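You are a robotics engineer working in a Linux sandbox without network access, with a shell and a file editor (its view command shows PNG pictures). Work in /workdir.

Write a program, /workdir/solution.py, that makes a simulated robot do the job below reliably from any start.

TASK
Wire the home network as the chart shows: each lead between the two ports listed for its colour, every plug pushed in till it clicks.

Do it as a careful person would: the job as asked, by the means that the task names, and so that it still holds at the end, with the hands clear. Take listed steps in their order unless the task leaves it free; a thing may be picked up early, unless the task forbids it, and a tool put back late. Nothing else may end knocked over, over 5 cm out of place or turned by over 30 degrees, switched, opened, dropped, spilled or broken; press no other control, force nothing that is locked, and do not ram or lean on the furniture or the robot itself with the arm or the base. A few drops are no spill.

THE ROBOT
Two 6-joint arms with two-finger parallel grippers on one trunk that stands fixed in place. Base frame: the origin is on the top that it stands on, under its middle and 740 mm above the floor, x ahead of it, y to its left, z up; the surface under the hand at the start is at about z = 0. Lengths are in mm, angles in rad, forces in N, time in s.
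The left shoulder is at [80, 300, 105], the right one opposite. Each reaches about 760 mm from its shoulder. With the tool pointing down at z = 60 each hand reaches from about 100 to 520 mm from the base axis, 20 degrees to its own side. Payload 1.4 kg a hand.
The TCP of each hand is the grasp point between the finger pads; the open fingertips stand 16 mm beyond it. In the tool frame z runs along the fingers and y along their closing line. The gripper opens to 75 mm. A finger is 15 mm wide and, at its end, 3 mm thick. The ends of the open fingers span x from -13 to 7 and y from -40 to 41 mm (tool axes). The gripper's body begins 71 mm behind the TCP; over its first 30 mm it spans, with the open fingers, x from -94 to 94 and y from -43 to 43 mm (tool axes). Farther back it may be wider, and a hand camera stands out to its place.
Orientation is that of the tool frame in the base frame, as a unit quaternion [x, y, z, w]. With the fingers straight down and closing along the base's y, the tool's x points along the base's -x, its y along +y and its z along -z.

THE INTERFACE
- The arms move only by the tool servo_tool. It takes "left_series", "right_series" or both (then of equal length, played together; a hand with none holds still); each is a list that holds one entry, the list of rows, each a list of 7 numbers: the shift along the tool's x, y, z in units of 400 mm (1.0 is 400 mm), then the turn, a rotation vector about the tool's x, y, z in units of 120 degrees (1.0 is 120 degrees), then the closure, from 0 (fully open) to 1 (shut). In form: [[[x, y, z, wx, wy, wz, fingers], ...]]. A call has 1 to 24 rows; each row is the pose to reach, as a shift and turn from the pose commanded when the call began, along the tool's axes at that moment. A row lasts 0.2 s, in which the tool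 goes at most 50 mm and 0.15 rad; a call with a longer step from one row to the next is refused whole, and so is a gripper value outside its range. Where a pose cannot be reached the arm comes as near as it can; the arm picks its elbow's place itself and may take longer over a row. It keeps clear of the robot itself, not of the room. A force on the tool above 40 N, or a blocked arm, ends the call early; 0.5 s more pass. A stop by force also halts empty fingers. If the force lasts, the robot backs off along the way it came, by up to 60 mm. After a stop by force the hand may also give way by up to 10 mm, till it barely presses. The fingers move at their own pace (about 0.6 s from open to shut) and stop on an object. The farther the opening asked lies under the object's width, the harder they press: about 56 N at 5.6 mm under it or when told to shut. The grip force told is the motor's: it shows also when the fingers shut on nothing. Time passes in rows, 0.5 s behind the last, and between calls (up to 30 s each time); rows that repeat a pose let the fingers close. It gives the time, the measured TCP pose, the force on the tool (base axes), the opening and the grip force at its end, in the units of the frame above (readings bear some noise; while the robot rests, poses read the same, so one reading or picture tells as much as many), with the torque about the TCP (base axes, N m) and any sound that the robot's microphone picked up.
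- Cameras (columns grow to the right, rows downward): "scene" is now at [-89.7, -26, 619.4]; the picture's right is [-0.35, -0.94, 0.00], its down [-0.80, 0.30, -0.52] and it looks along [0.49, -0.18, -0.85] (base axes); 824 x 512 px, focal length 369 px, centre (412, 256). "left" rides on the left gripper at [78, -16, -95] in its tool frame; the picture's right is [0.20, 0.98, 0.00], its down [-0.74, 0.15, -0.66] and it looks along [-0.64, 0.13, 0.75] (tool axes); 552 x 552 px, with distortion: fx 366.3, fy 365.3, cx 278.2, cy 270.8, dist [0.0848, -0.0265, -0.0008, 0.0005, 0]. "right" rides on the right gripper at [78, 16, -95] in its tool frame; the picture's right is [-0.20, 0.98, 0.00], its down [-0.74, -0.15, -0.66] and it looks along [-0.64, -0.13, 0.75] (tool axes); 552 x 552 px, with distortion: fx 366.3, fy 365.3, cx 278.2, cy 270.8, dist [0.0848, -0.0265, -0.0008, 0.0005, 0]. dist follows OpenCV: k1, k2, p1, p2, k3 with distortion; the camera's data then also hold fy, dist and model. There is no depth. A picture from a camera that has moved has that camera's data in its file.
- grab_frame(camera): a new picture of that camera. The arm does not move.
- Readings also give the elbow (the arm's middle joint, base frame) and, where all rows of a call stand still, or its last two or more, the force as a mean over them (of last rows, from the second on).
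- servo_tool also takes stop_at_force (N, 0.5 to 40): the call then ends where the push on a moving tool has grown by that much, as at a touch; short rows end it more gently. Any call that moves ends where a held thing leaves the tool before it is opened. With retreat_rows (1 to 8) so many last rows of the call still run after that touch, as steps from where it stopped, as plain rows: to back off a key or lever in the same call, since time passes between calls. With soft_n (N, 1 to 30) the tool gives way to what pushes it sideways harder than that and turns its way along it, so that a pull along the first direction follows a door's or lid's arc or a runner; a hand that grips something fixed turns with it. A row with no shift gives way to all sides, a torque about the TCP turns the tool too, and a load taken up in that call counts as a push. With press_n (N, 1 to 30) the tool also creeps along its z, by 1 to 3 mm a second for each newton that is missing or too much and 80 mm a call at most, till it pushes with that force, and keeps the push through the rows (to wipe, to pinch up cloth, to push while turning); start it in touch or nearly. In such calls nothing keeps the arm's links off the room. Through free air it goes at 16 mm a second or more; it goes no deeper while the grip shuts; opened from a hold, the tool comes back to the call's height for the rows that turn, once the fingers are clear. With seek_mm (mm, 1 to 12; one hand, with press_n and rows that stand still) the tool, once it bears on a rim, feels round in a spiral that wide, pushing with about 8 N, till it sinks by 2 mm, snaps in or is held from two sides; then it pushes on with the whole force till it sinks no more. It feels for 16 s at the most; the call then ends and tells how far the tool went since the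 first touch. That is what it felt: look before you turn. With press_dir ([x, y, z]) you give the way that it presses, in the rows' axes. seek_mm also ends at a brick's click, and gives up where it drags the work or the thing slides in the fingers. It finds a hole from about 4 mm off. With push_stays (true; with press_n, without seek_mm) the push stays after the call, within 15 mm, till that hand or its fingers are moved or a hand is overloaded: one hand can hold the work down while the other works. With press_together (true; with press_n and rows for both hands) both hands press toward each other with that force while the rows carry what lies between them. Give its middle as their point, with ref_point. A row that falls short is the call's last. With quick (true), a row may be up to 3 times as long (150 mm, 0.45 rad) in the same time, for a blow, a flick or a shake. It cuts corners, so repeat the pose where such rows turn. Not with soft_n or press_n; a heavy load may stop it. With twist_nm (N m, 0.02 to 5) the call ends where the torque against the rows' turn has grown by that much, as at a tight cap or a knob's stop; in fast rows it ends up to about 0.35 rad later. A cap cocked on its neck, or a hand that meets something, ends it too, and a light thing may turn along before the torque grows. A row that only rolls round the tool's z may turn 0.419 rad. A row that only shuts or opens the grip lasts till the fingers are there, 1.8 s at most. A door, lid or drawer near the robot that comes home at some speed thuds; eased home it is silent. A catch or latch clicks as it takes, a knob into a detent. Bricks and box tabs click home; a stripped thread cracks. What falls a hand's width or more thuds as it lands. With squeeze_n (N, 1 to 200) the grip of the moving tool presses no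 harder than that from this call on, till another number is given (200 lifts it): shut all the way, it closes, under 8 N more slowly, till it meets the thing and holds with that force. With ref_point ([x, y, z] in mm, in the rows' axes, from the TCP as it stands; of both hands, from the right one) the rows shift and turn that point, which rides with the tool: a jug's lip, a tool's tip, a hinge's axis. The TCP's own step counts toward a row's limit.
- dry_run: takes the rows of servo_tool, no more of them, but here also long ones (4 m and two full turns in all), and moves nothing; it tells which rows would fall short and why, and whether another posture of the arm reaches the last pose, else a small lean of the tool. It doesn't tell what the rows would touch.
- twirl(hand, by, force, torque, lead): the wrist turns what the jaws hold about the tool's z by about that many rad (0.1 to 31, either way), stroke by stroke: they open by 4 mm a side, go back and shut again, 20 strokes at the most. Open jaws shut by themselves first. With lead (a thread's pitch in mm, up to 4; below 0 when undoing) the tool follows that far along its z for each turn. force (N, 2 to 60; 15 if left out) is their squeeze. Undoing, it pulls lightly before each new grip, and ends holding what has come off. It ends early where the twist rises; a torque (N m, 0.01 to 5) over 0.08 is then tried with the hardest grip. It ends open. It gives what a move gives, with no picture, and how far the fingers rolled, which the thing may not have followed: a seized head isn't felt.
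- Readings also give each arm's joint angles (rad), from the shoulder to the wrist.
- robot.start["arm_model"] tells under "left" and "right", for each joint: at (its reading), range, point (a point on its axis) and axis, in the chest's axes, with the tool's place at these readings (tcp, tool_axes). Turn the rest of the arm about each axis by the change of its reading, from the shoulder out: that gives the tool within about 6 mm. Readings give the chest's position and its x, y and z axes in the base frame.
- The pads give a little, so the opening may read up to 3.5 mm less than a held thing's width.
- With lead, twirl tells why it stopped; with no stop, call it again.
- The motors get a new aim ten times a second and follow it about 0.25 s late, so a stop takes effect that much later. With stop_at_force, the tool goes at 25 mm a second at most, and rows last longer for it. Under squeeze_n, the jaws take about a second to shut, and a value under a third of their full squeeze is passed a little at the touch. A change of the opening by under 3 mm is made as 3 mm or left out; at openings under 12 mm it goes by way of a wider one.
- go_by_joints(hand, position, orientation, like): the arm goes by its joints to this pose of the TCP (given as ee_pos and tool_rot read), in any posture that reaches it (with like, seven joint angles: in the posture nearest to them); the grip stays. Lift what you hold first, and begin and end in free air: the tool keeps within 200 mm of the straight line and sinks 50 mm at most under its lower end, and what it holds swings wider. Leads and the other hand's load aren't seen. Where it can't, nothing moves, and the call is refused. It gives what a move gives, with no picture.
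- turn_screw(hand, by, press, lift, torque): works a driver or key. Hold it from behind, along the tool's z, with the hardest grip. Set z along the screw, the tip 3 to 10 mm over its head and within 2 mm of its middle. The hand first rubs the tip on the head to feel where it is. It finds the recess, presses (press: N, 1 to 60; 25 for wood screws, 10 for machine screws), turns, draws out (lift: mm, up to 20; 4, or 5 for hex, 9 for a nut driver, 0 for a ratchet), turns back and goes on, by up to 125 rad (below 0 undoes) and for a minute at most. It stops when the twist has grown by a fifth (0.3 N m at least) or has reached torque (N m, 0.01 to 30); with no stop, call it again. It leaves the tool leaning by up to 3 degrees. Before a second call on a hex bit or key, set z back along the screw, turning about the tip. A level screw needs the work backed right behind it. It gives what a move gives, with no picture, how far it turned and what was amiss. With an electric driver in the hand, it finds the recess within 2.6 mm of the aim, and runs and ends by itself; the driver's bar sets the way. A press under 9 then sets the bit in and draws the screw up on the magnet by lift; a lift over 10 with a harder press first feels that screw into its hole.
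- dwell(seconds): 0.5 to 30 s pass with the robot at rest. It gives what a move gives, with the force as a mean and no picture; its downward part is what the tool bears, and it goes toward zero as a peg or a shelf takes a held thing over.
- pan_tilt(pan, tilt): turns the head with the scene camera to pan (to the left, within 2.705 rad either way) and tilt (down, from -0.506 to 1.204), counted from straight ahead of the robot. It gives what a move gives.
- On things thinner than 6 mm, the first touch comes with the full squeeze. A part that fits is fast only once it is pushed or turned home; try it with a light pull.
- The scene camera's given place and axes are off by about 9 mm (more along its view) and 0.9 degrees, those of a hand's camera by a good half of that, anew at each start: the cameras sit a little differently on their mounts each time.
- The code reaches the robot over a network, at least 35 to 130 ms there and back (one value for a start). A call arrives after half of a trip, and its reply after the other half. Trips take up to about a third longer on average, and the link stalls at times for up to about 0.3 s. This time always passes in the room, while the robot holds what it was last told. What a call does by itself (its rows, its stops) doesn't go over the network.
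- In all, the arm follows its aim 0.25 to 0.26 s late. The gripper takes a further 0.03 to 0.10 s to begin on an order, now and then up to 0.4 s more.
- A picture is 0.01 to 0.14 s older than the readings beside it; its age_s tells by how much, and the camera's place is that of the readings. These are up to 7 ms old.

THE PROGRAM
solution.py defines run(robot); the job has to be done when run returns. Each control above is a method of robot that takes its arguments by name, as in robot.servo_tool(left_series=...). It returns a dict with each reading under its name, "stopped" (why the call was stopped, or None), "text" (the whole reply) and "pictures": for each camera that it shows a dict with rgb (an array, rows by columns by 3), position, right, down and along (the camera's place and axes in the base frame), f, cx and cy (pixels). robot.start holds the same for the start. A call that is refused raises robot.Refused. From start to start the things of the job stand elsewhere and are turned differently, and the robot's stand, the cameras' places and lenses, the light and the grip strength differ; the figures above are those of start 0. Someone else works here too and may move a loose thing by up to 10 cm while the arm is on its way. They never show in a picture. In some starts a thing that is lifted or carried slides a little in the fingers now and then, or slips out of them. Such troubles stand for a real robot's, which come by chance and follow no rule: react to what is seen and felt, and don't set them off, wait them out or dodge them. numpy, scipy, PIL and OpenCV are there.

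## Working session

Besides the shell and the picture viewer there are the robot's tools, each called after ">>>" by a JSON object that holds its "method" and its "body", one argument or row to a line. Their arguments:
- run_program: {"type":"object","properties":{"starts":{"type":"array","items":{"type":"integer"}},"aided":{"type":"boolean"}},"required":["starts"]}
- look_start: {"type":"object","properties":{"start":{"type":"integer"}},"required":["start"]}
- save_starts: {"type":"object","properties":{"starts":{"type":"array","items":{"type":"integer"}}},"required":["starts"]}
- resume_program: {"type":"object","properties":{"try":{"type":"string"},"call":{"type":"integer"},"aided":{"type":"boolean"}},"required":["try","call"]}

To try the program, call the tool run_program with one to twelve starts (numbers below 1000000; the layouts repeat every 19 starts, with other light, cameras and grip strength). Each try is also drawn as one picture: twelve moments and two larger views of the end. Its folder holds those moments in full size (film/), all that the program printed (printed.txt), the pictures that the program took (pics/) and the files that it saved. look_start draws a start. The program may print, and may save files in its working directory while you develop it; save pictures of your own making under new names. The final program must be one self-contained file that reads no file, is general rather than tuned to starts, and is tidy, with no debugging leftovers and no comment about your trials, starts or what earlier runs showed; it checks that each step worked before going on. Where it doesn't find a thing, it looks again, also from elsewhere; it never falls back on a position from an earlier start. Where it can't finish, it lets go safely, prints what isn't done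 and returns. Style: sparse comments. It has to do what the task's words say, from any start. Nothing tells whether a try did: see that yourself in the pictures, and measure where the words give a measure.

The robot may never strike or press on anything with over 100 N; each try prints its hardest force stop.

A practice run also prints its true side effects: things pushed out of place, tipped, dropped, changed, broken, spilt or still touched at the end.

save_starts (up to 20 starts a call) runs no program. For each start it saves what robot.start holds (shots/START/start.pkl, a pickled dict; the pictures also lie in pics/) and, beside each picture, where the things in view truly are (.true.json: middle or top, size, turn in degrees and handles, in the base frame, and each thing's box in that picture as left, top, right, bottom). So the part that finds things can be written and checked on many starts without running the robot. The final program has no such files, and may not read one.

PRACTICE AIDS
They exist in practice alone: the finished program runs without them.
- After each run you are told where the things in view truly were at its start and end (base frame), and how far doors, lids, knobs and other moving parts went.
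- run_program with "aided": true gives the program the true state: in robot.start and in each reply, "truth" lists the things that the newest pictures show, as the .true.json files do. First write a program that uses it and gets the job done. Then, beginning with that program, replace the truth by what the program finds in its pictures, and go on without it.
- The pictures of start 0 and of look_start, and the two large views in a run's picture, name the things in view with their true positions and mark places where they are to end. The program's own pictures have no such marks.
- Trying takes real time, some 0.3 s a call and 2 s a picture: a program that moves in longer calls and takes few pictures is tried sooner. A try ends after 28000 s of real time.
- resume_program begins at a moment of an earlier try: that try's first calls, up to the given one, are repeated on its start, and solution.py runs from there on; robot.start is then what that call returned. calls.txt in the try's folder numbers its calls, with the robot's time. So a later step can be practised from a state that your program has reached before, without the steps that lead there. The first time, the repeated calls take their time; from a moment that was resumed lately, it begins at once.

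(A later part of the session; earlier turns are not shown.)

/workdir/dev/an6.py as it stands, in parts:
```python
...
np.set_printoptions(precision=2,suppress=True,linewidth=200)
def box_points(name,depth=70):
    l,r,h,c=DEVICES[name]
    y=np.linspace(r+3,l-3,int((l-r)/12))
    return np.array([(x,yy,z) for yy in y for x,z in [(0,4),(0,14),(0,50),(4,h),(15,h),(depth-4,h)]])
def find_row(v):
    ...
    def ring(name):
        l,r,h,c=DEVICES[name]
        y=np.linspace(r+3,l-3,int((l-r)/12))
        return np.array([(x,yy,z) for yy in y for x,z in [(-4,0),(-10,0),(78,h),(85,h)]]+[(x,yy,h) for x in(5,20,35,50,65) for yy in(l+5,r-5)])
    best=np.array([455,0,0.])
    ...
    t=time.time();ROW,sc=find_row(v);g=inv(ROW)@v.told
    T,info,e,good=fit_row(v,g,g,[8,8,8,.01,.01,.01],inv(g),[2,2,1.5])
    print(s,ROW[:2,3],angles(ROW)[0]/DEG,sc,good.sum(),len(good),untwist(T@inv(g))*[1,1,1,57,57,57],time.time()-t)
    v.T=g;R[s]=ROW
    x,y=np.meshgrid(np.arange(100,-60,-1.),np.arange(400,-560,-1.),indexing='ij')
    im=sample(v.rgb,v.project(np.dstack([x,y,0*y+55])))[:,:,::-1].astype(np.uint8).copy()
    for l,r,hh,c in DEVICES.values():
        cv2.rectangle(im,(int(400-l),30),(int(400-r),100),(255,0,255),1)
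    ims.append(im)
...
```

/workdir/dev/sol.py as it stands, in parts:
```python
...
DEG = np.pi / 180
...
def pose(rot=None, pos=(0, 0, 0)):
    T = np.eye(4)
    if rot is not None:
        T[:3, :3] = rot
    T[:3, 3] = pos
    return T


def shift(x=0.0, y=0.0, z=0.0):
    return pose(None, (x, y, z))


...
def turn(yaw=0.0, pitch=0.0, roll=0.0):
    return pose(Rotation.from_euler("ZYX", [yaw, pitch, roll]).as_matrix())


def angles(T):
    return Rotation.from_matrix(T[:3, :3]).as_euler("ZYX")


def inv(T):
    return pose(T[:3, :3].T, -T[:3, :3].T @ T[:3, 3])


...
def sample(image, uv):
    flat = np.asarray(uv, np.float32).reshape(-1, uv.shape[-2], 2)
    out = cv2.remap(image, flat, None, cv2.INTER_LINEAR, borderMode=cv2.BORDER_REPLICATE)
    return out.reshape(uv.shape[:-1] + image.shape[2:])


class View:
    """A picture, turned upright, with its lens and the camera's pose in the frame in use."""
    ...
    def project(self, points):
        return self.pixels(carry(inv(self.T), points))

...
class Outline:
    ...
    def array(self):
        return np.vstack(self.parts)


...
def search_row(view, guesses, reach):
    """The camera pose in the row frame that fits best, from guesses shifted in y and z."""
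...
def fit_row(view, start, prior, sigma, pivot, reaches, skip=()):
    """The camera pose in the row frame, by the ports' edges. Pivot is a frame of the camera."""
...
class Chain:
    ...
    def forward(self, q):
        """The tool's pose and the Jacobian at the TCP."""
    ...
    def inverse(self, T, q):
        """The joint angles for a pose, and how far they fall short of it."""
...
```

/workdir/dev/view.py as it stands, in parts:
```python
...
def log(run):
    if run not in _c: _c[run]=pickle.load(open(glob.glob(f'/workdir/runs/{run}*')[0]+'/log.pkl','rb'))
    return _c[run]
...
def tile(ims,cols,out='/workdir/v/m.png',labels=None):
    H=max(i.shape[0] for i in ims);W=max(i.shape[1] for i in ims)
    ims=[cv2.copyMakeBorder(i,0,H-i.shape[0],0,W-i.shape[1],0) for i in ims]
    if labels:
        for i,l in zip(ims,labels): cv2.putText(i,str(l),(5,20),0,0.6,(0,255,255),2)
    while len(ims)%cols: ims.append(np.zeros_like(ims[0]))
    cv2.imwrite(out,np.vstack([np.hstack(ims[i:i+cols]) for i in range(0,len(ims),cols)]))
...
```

View /workdir/v/m.png

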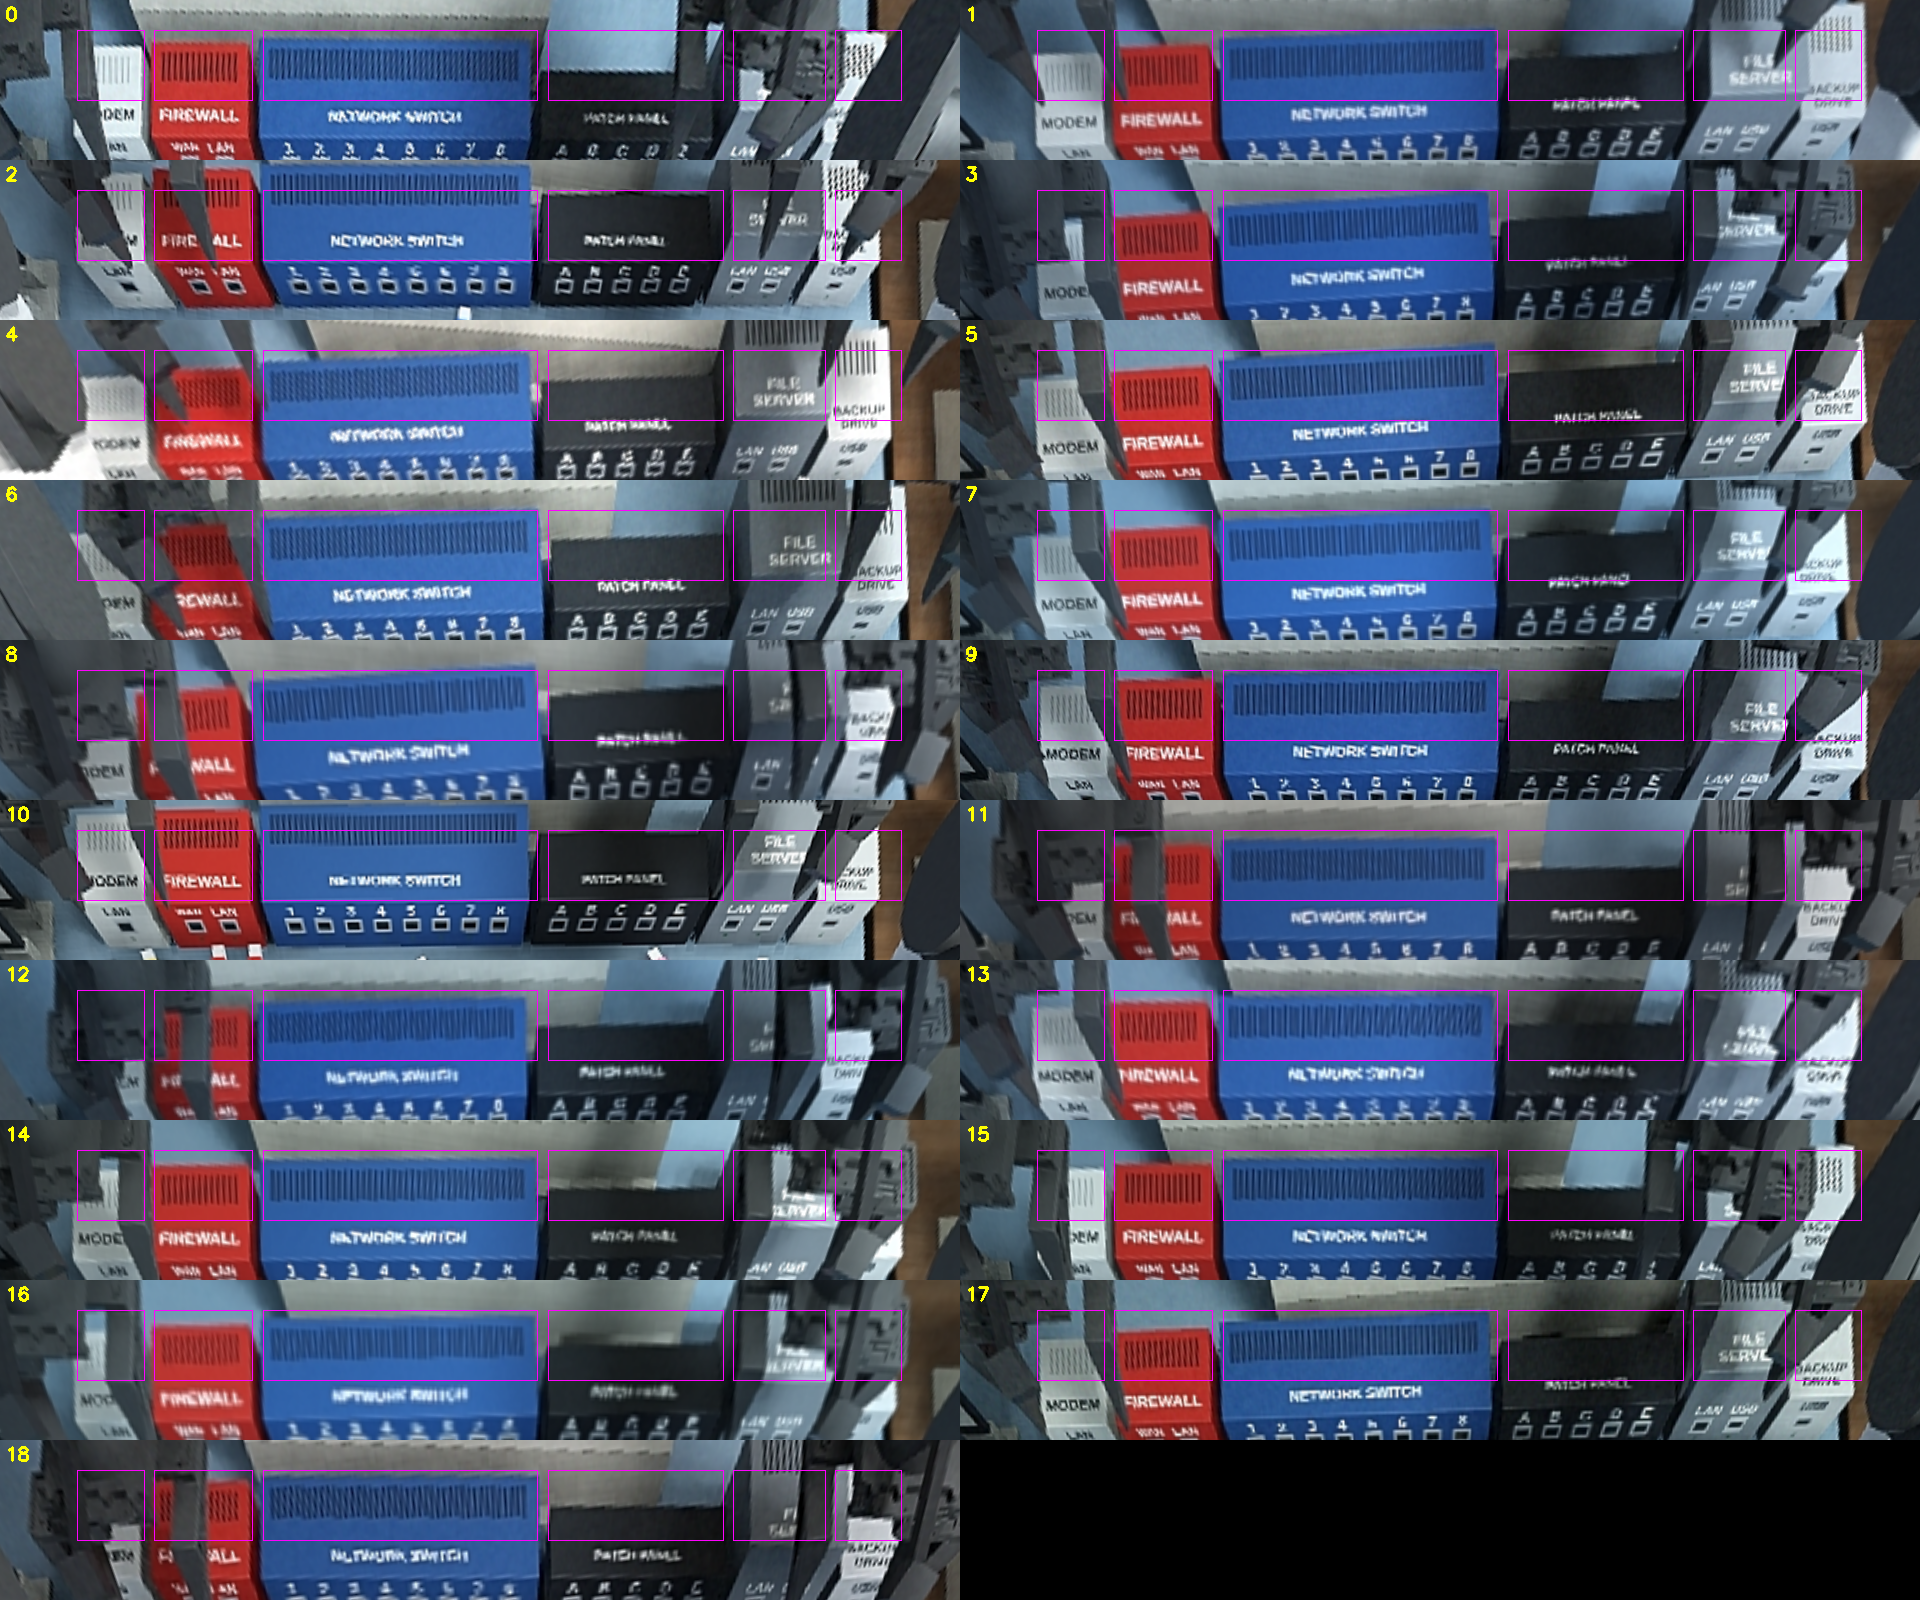

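```bash
cd /workdir/dev; sed -i 's/depth=70/depth=92/; s/(78,h),(85,h)/(98,h),(105,h)/; s/v.T=g;R\[s\]=ROW/v.T=T;R[s]=(ROW,T)/; s/np.arange(100,-60,-1.)/np.arange(110,-50,-1.)/; s/int(400-l),30),(int(400-r),100)/int(400-l),18),(int(400-r),110)/' an6.py
sed -i 's/T,info,e,good=fit_row(v,g,g,\[8,8,8,.01,.01,.01\],inv(g),\[2,2,1.5\])/T,info,e,good=fit_row(v,search_row(v,[turn(a*DEG)@g for a in(-1.5,0,1.5)],(12,12)),g,[10,10,10,.015,.015,.02],inv(g),[2,2,1.5,1.5])/' an6.py; python3 an6.py
```

```text
0 [499.  -6.] 0.0 136.9529 609 648 [-5.22 -3.84  6.68 -0.35 -0.15 -0.44] 0.256742000579834
1 [413.  42.] 1.0000000000000002 128.0739 629 648 [ 5.86 -0.34 -3.72  0.53 -0.98  0.47] 0.2459094524383545
2 [435. 100.] -1.0 128.48187 635 648 [-10.18  -6.56  12.56  -0.94  -0.38  -0.94] 0.24474859237670898
3 [495.  36.] -1.0 144.2648 642 648 [-7.95 -3.03  8.82 -0.34 -0.38 -0.61] 0.23834705352783203
4 [403. 138.] 0.0 96.23712 605 648 [-6.88 -8.02  8.71  0.57 -0.72  0.44] 0.23517870903015137
5 [439.  44.] 1.0000000000000002 117.58466 645 648 [ 4.98 -1.39 -3.76  0.45  0.12  0.53] 0.22825074195861816
6 [451. 140.] -0.5 106.71959 647 648 [10.15  4.92 -9.36 -0.37 -0.16 -0.27] 0.2259049415588379
7 [431.  46.] -1.0 135.8742 642 648 [-3.42 -1.34  4.58 -0.85 -0.84 -0.83] 0.20537972450256348
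8 [513. 116.] -1.5 101.40542 414 648 [ 5.28  5.24 -1.92  1.97 -0.7   1.89] 0.22852396965026855
9 [455.  32.] 1.0 139.57776 648 648 [ 1.84 -1.17  0.08  0.97  0.56  0.83] 0.20922136306762695
10 [445.  40.] -0.5 115.86369 470 648 [-2.78 -5.12  3.37  1.97  0.63  1.41] 0.25940847396850586
11 [497.  98.] 0.5 104.58131 603 648 [ 5.13 -1.   -2.35  0.11 -0.68  0.31] 0.2636728286743164
12 [493.  78.] 1.0 123.71227 602 648 [-12.47  -7.19  13.78   0.68  -0.82   0.51] 0.2451930046081543
13 [459.  52.] 1.0 129.01003 611 648 [ 2.38 -1.25 -1.31  0.14 -0.21  0.15] 0.25389981269836426
14 [489.  58.] 1.5 121.65203 641 648 [ 5.43 -0.56 -4.28 -0.03 -0.42  0.14] 0.26377129554748535
15 [491.   8.] 0.0 119.875404 607 648 [-2.3  -2.56  3.37 -0.36 -0.09 -0.59] 0.23259305953979492
16 [495.  58.] -1.0 120.57256 599 648 [ 2.55  0.16  0.62 -0.59 -0.77 -0.52] 0.18718886375427246
17 [443.  34.] 1.0000000000000002 107.62665 647 648 [-5.55 -5.09  8.3   0.87 -0.17  1.06] 0.18739795684814453
18 [503.  98.] 0.0 103.21995 593 648 [ 8.81  0.32 -7.54  0.02 -0.02 -0.08] 0.1896834373474121
```

View /workdir/v/m.png

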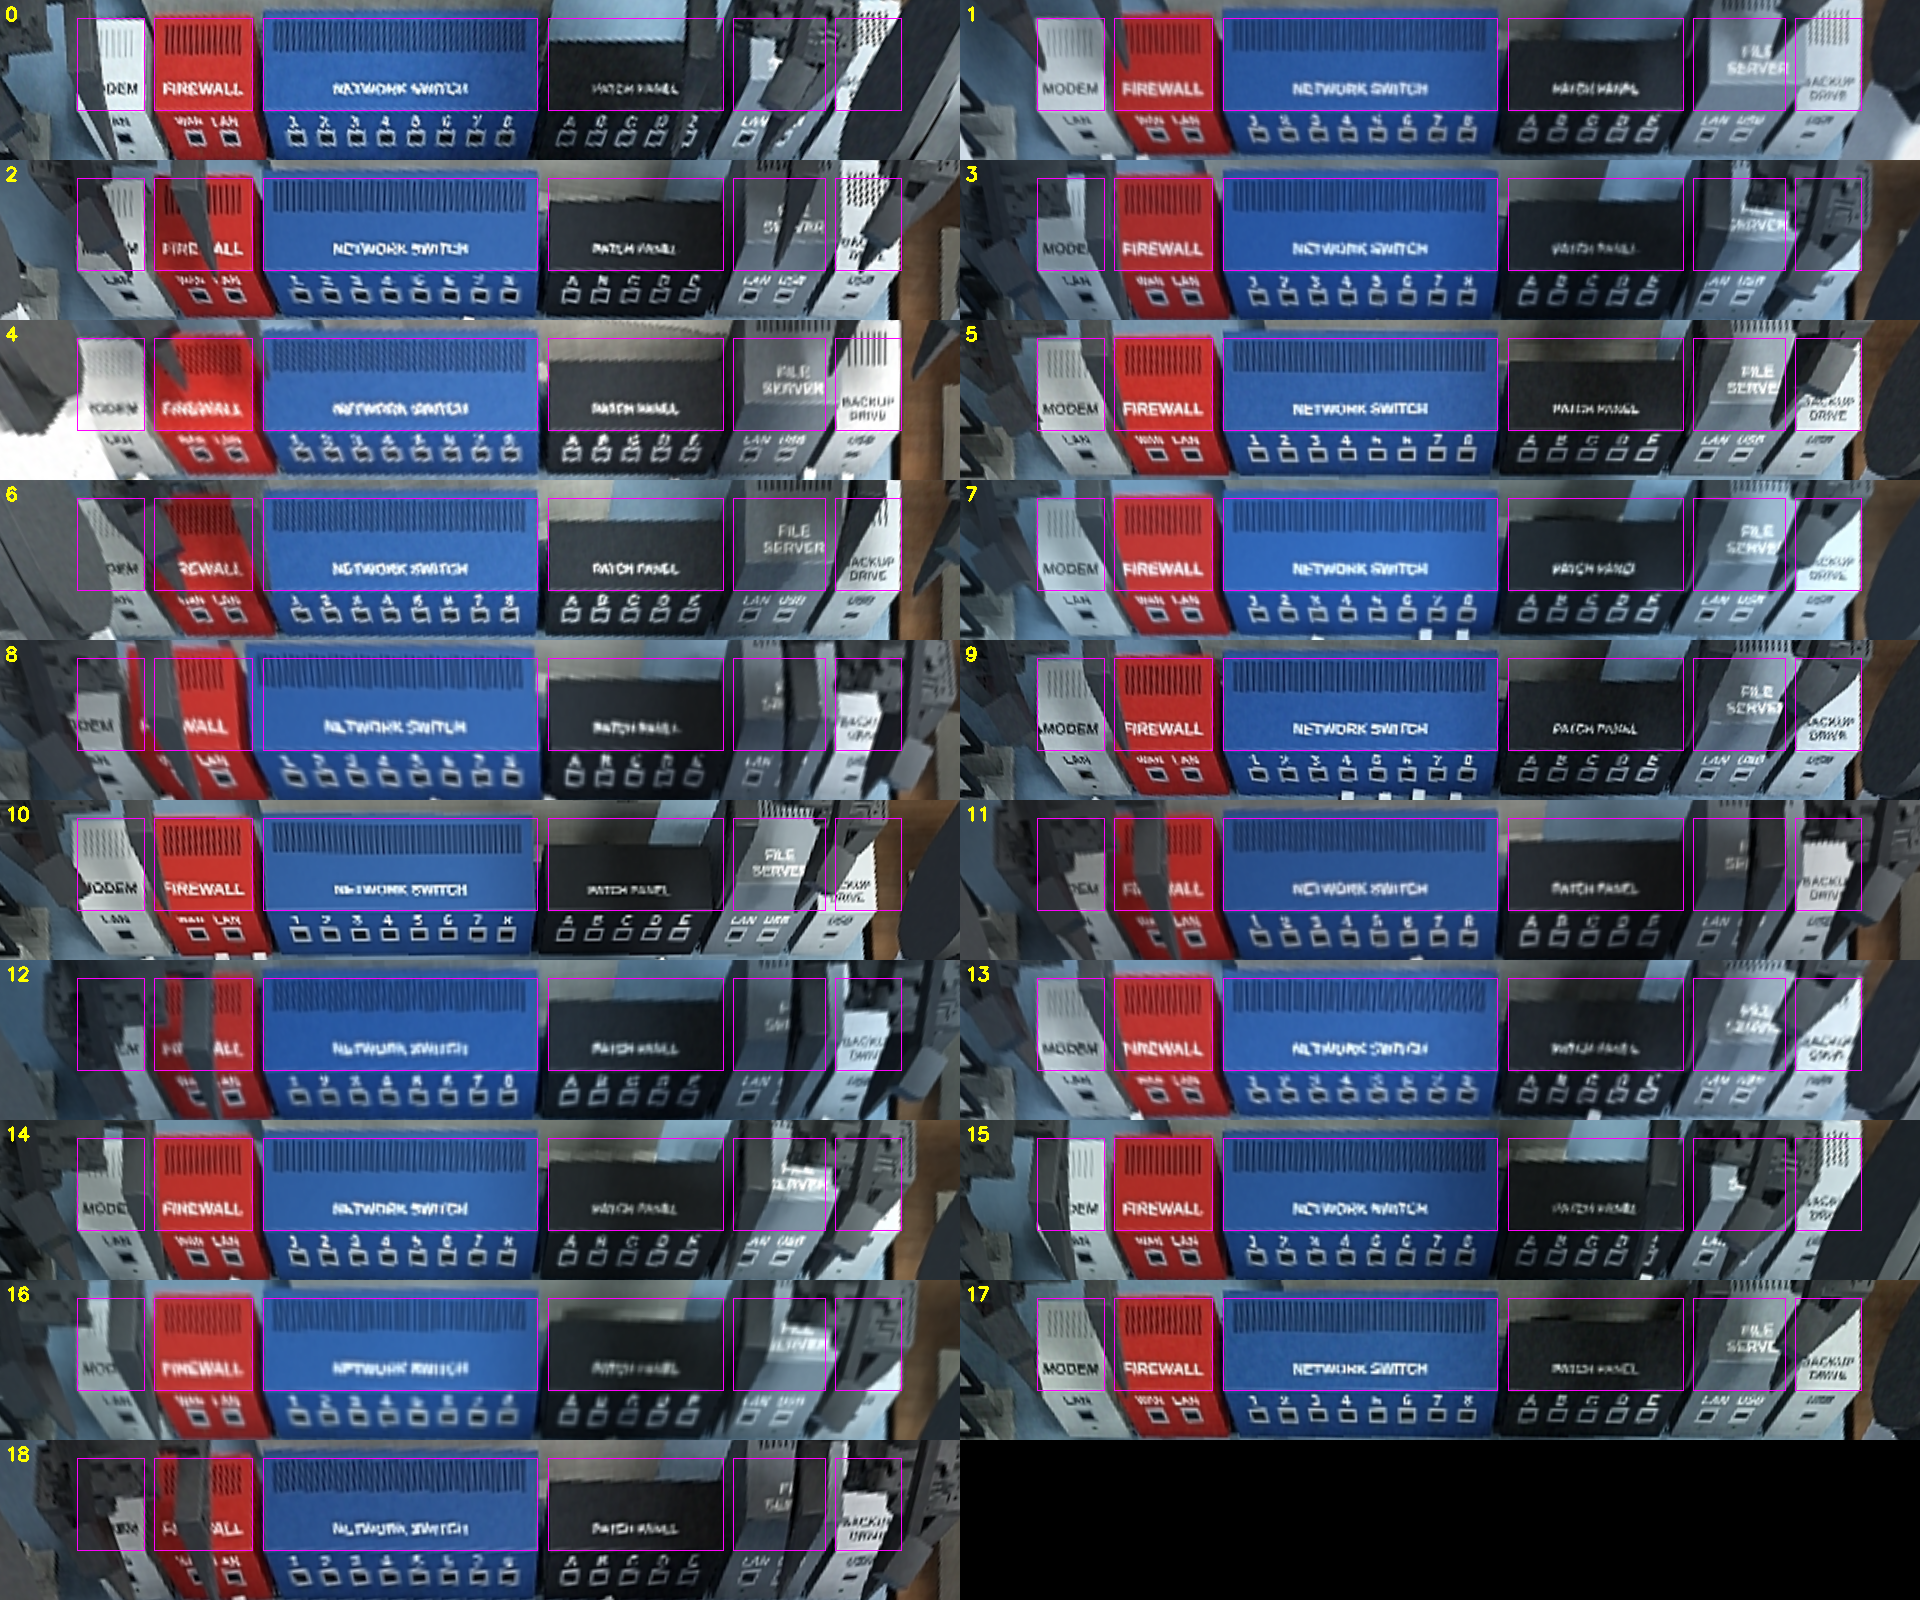

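```bash
cd /workdir/dev; cat > an7.py <<'E'
from sol import *
from view import log,pic,tile
import pickle,time
np.set_printoptions(precision=2,suppress=True,linewidth=200)
R={};ims=[];H=[]
for s in range(19):
    d=pickle.load(open(f'../shots/{s}/start.pkl','rb'));v=View(d['pictures']['scene'])
    t=time.time()
    T=search_row(v,[turn(a*DEG)@shift(-x,-60)@v.told for a in(-3,0,3) for x in range(360,561,25)],(160,15))
    base=T@inv(v.told);ROW=inv(base)
    # move along the view till the table is at z=0
    T,info,e,good=fit_row(v,T,T,[15,15,15,.015,.015,.025],inv(T),[3,2,2,1.5,1.5])
    ROW=inv(T@inv(v.told))
    print(s,ROW[:3,3],angles(ROW)/DEG,good.sum(),len(good),time.time()-t)
    v.T=T;R[s]=(ROW,T)
    x,y=np.meshgrid(np.arange(20,-330,-1.5),np.arange(480,-560,-1.5),indexing='ij')
    im=sample(v.rgb,v.project(np.dstack([x,y,0*y+7])))
    ims.append(im[:,:,::-1].astype(np.uint8).copy())
    ok=(im[...,2]>im[...,0]*1.1)&(im[...,1]>90)
    print('   table',np.median(im[ok],0))
tile(ims,3,labels=list(range(19)));pickle.dump(R,open('rows.pkl','wb'))
E
python3 an7.py
```

```text
0 [504.21  -2.08  -6.71] [0.44 0.15 0.36] 609 648 0.6715176105499268
   table [136.46 170.37 196.72]
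1 [407.18  42.33   3.83] [ 0.51  0.99 -0.55] 628 648 0.6379926204681396
   table [118.14 148.71 176.12]
2 [445.23 107.39 -10.61] [-1.97 -0.14  1.81] 317 648 0.6462483406066895
   table [133.31 163.41 186.67]
3 [502.96  39.03  -8.91] [-0.39  0.38  0.34] 641 648 0.6758856773376465
   table [114.12 150.66 183.82]
4 [409.91 145.86  -8.98] [-0.45  0.73 -0.58] 605 648 0.6542477607727051
   table [155.66 183.27 203.8 ]
5 [434.    45.38   3.75] [ 0.46 -0.12 -0.46] 645 648 0.6426308155059814
   table [135.19 164.71 187.38]
6 [440.79 135.05   9.44] [-0.22  0.16  0.39] 646 648 0.6558310985565186
   table [140.36 174.14 197.2 ]
7 [434.37  47.39  -4.64] [-0.15  0.85  0.88] 642 648 0.6557955741882324
   table [133.4  173.91 206.26]
8 [498.65 112.74  11.23] [-2.15  0.73 -0.72] 465 648 0.6451363563537598
   table [130.28 162.09 187.  ]
9 [453.18  33.17  -0.14] [ 0.16 -0.58 -0.98] 648 648 0.6604325771331787
   table [122.68 155.41 183.53]
10 [456.67  46.69 -13.55] [ 0.27 -0.31  0.53] 647 648 0.6559841632843018
   table [133.61 162.06 180.19]
11 [491.8   98.98   2.49] [ 0.19  0.69 -0.11] 602 648 0.6641759872436523
   table [113.88 138.34 158.37]
12 [505.46  85.13 -14.29] [ 0.46  0.76 -0.72] 602 648 0.6893975734710693
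   table [116.94 158.46 191.24]
13 [456.63  53.22   1.29] [ 0.84  0.22 -0.15] 610 648 0.6600551605224609
   table [131.61 164.75 192.35]
14 [483.57  58.43   4.34] [1.36 0.43 0.02] 641 648 0.660388708114624
   table [130.99 166.25 186.81]
15 [493.26  10.61  -3.35] [0.59 0.09 0.36] 609 648 0.6567256450653076
   table [117.   150.63 172.62]
16 [492.33  57.86  -0.48] [-0.45  0.79  0.62] 600 648 0.770291805267334
   table [128.82 167.56 192.75]
17 [448.54  38.96  -8.42] [-0.09  0.17 -0.91] 647 648 0.7814671993255615
   table [119.04 151.49 168.74]
18 [494.13  97.68   7.61] [ 0.06  0.   -0.05] 592 648 0.7971851825714111
   table [118.94 143.23 163.27]
```

View /workdir/v/m.png

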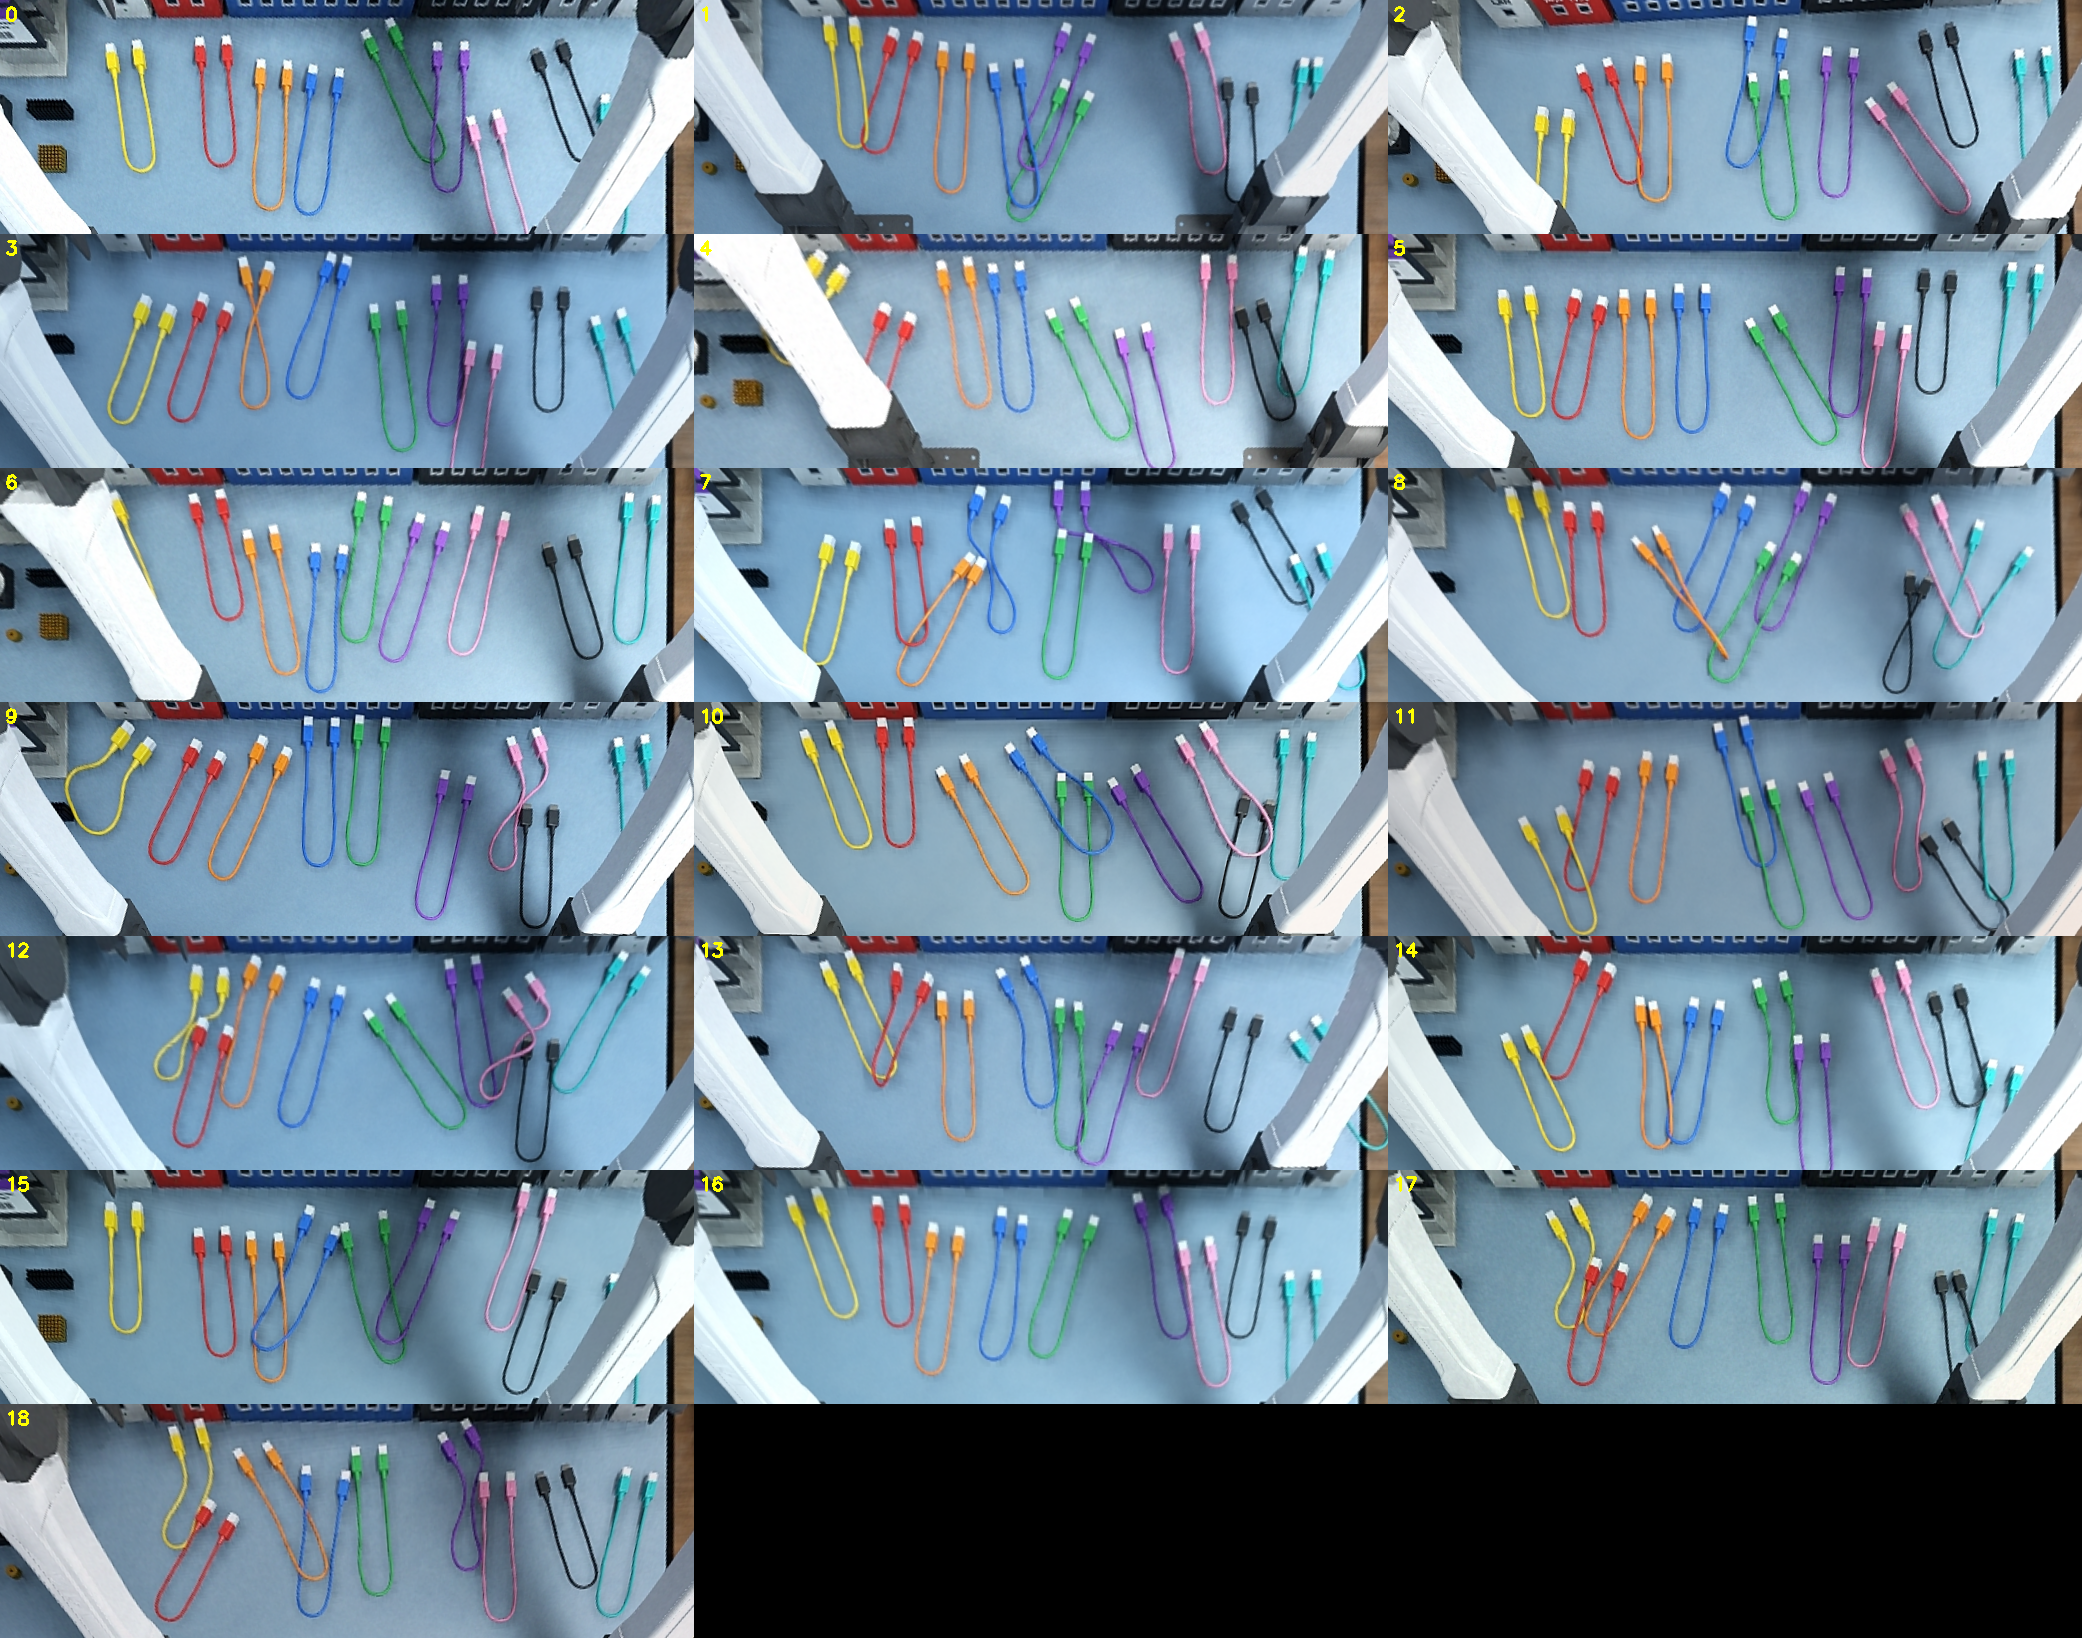

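```bash
cd /workdir/dev; cat > an8.py <<'E'
from sol import *
from view import log
np.set_printoptions(precision=2,suppress=True,linewidth=200)
st=log('004')[0][2];ch=Chain(st['arm_model']['left'],np.array(st['chest position']))
DOWN=pose(np.diag([-1.,1,-1]))
for tilt,z,yaw in[(28,14,0),(28,14,40),(28,14,-40),(28,110,0),(5,90,0),(0,150,0),(10,90,40),(10,90,-40)]:
    print('tilt',tilt,'z',z,'yaw',yaw)
    for x in range(550,150,-50):
        row=''
        for y in range(550,-201,-50):
            q,m=ch.inverse(shift(x,y,z)@turn(yaw*DEG,-tilt*DEG)@DOWN,ch.at)
            mg=np.minimum(q-ch.limits[:,0],ch.limits[:,1]-q)
            row+=' X ' if m>.5 else (' %d '%(mg.argmin()+1) if mg.min()<.12 else ' . ')
        print(x,row)
for y in(-100,0,100,300,450):
  for x in (390,480):
    T=shift(x,y,35)@turn(0,-28*DEG)@DOWN;q,m=ch.inverse(T,ch.at);J=ch.forward(q)[1]
    K=np.array([80,80,80,11,11,11.])*1e3
    print(x,y,q,'dq for 20N',J[:3].T@[20,0,0]/K,'compliance',(J@(J[:3].T@[1,0,0]/K))*[1,1,1,57,57,57])
E
python3 an8.py
```

```text
tilt 28 z 14 yaw 0
550  .  .  .  .  .  .  .  .  .  .  .  .  X  X  X  X 
500  .  .  .  .  .  .  .  .  .  .  .  .  .  X  X  X 
450  .  .  .  .  .  .  .  .  .  .  .  .  .  .  X  X 
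400  .  .  .  .  .  .  .  .  .  .  .  .  .  .  X  X 
350  .  .  .  .  .  .  .  .  .  .  .  .  .  .  .  X 
300  .  .  .  .  .  .  .  .  .  .  .  .  .  .  .  X 
250  .  .  .  .  .  .  .  .  .  .  .  .  .  .  .  . 
200  .  .  .  .  .  .  .  .  .  .  .  .  .  .  .  . 
tilt 28 z 14 yaw 40
550  .  .  .  .  .  .  .  .  .  .  X  X  X  X  X  X 
500  .  .  .  .  .  .  .  .  .  .  .  X  X  X  X  X 
450  .  .  .  .  .  .  .  .  .  .  .  .  X  X  X  X 
400  .  .  .  .  .  .  .  .  .  .  .  .  .  X  X  X 
350  .  .  .  .  .  .  .  .  .  .  .  .  .  4  X  X 
300  .  .  .  .  .  .  .  .  .  .  .  .  .  4  X  X 
250  .  .  .  .  .  .  .  .  .  .  .  .  .  6  X  X 
200  .  .  .  .  .  .  .  .  .  .  .  6  6  X  X  X 
tilt 28 z 14 yaw -40
550  X  .  .  .  .  .  .  .  .  .  .  .  X  X  X  X 
500  .  .  .  .  .  .  .  .  .  .  .  .  .  X  X  X 
450  .  .  .  .  .  .  .  .  .  .  .  .  .  .  X  X 
400  .  .  .  .  .  .  .  .  .  .  .  .  .  .  .  X 
350  .  .  .  .  .  .  .  .  .  .  .  .  .  .  .  . 
300  .  .  .  .  .  .  .  .  .  .  .  .  .  .  .  . 
250  .  .  .  .  .  .  .  .  .  .  .  .  .  .  .  . 
200  .  .  .  .  .  .  .  .  .  .  .  .  .  .  .  . 
tilt 28 z 110 yaw 0
550  X  .  .  .  .  .  .  .  .  .  X  X  X  X  X  X 
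500  .  .  .  .  .  .  .  .  .  .  .  .  X  X  X  X 
450  .  .  .  .  .  .  .  .  .  .  .  .  .  X  X  X 
400  .  .  .  .  .  .  .  .  .  .  .  .  .  X  X  X 
350  .  .  .  .  .  .  .  .  .  .  .  .  .  .  X  X 
300  .  .  .  .  .  .  .  .  .  .  .  .  .  .  X  X 
250  .  .  .  .  .  .  .  .  .  .  .  .  .  .  4  X 
200  .  .  .  .  .  .  .  .  .  .  .  .  .  .  4  X 
tilt 5 z 90 yaw 0
550  X  X  X  X  X  X  X  X  X  X  X  X  X  X  X  X 
500  X  X  X  4  4  4  4  4  X  X  X  X  X  X  X  X 
450  X  4  .  .  .  .  .  .  .  4  X  X  X  X  X  X 
400  .  .  .  .  .  .  .  .  .  .  .  4  X  X  X  X 
350  .  .  .  .  .  .  .  .  .  .  .  .  4  X  X  X 
300  .  .  .  .  .  .  .  .  .  .  .  .  .  X  X  X 
250  .  .  .  .  .  .  .  .  .  .  .  .  .  4  X  X 
200  .  .  .  .  .  .  .  .  .  .  .  .  .  .  X  X 
tilt 0 z 150 yaw 0
550  X  X  X  X  X  X  X  X  X  X  X  X  X  X  X  X 
500  X  X  X  X  X  X  X  X  X  X  X  X  X  X  X  X 
450  X  X  X  X  X  X  X  X  X  X  X  X  X  X  X  X 
400  X  X  X  X  4  4  4  X  X  X  X  X  X  X  X  X 
350  X  4  4  4  4  4  4  4  4  4  X  X  X  X  X  X 
300  4  4  4  4  4  .  4  4  4  4  4  X  X  X  X  X 
250  4  4  .  4  4  4  4  4  .  4  4  4  X  X  X  X 
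200  4  .  4  4  4  4  4  4  4  .  4  4  X  X  X  X 
tilt 10 z 90 yaw 40
550  X  X  X  X  X  X  X  X  X  X  X  X  X  X  X  X 
500  X  X  .  .  .  .  .  .  4  X  X  X  X  X  X  X 
450  .  .  .  .  .  .  .  .  .  .  4  X  X  X  X  X 
400  .  .  .  .  .  .  .  .  .  .  .  4  X  X  X  X 
350  .  .  .  .  .  .  .  .  .  .  .  .  4  X  X  X 
300  .  .  .  .  .  .  .  .  .  .  .  .  .  X  X  X 
250  .  .  .  .  .  .  .  .  .  .  .  .  .  4  X  X 
200  .  .  .  .  .  .  .  .  .  .  .  .  .  4  X  X 
tilt 10 z 90 yaw -40
550  X  X  X  X  X  X  X  X  X  X  X  X  X  X  X  X 
500  X  X  4  .  .  .  .  .  .  X  X  X  X  X  X  X 
450  4  .  .  .  .  .  .  .  .  .  .  X  X  X  X  X 
400  .  .  .  .  .  .  .  .  .  .  .  .  X  X  X  X 
350  .  .  .  .  .  .  .  .  .  .  .  .  .  X  X  X 
300  .  .  .  .  .  .  .  .  .  .  .  .  .  .  X  X 
250  .  .  .  .  .  .  .  .  .  .  .  .  .  .  X  X 
200  .  .  .  .  .  .  .  .  .  .  .  .  .  .  4  X 
390 -100 [0.94 0.86 0.97 1.01 1.96 0.88] dq for 20N [-0.1  -0.01 -0.04 -0.25  0.23  0.  ] compliance [ 5.58  0.06  1.72 -0.32 -1.02  0.48]
480 -100 [0.81 1.16 0.43 1.19 1.92 0.75] dq for 20N [-0.1  -0.01 -0.03 -0.3   0.21 -0.  ] compliance [ 5.7   0.46  1.91 -0.32 -1.07  0.48]
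390 0 [0.8  0.51 1.56 0.72 1.91 0.74] dq for 20N [-0.07 -0.01 -0.05 -0.3   0.2   0.  ] compliance [ 5.33 -0.65  2.1  -0.36 -1.12  0.42]
480 0 [0.67 0.78 1.12 0.85 1.87 0.61] dq for 20N [-0.07 -0.01 -0.05 -0.34  0.17  0.  ] compliance [ 5.63 -0.13  2.32 -0.35 -1.18  0.4 ]
390 100 [0.6  0.26 1.92 0.55 1.84 0.55] dq for 20N [-0.05 -0.01 -0.07 -0.35  0.16  0.  ] compliance [ 5.54 -1.05  2.51 -0.36 -1.25  0.32]
480 100 [0.48 0.53 1.53 0.64 1.79 0.43] dq for 20N [-0.05 -0.02 -0.07 -0.38  0.13  0.  ] compliance [ 5.78 -0.52  2.72 -0.32 -1.31  0.3 ]
390 300 [0.   0.02 2.2  0.43 1.57 0.  ] dq for 20N [ 0.   -0.02 -0.08 -0.42 -0.    0.  ] compliance [ 6.39 -0.    3.11 -0.   -1.49  0.  ]
480 300 [0.   0.34 1.81 0.49 1.57 0.  ] dq for 20N [-0.   -0.02 -0.08 -0.42 -0.    0.  ] compliance [ 6.26 -0.    3.15 -0.   -1.48  0.  ]
390 450 [-0.48  0.16  2.04  0.5   1.35 -0.43] dq for 20N [ 0.04 -0.02 -0.07 -0.38 -0.13  0.  ] compliance [ 5.79  1.04  2.73  0.32 -1.33 -0.26]
480 450 [-0.38  0.45  1.66  0.57  1.4  -0.33] dq for 20N [ 0.04 -0.02 -0.07 -0.4  -0.1   0.  ] compliance [ 5.94  0.55  2.89  0.27 -1.38 -0.23]
```

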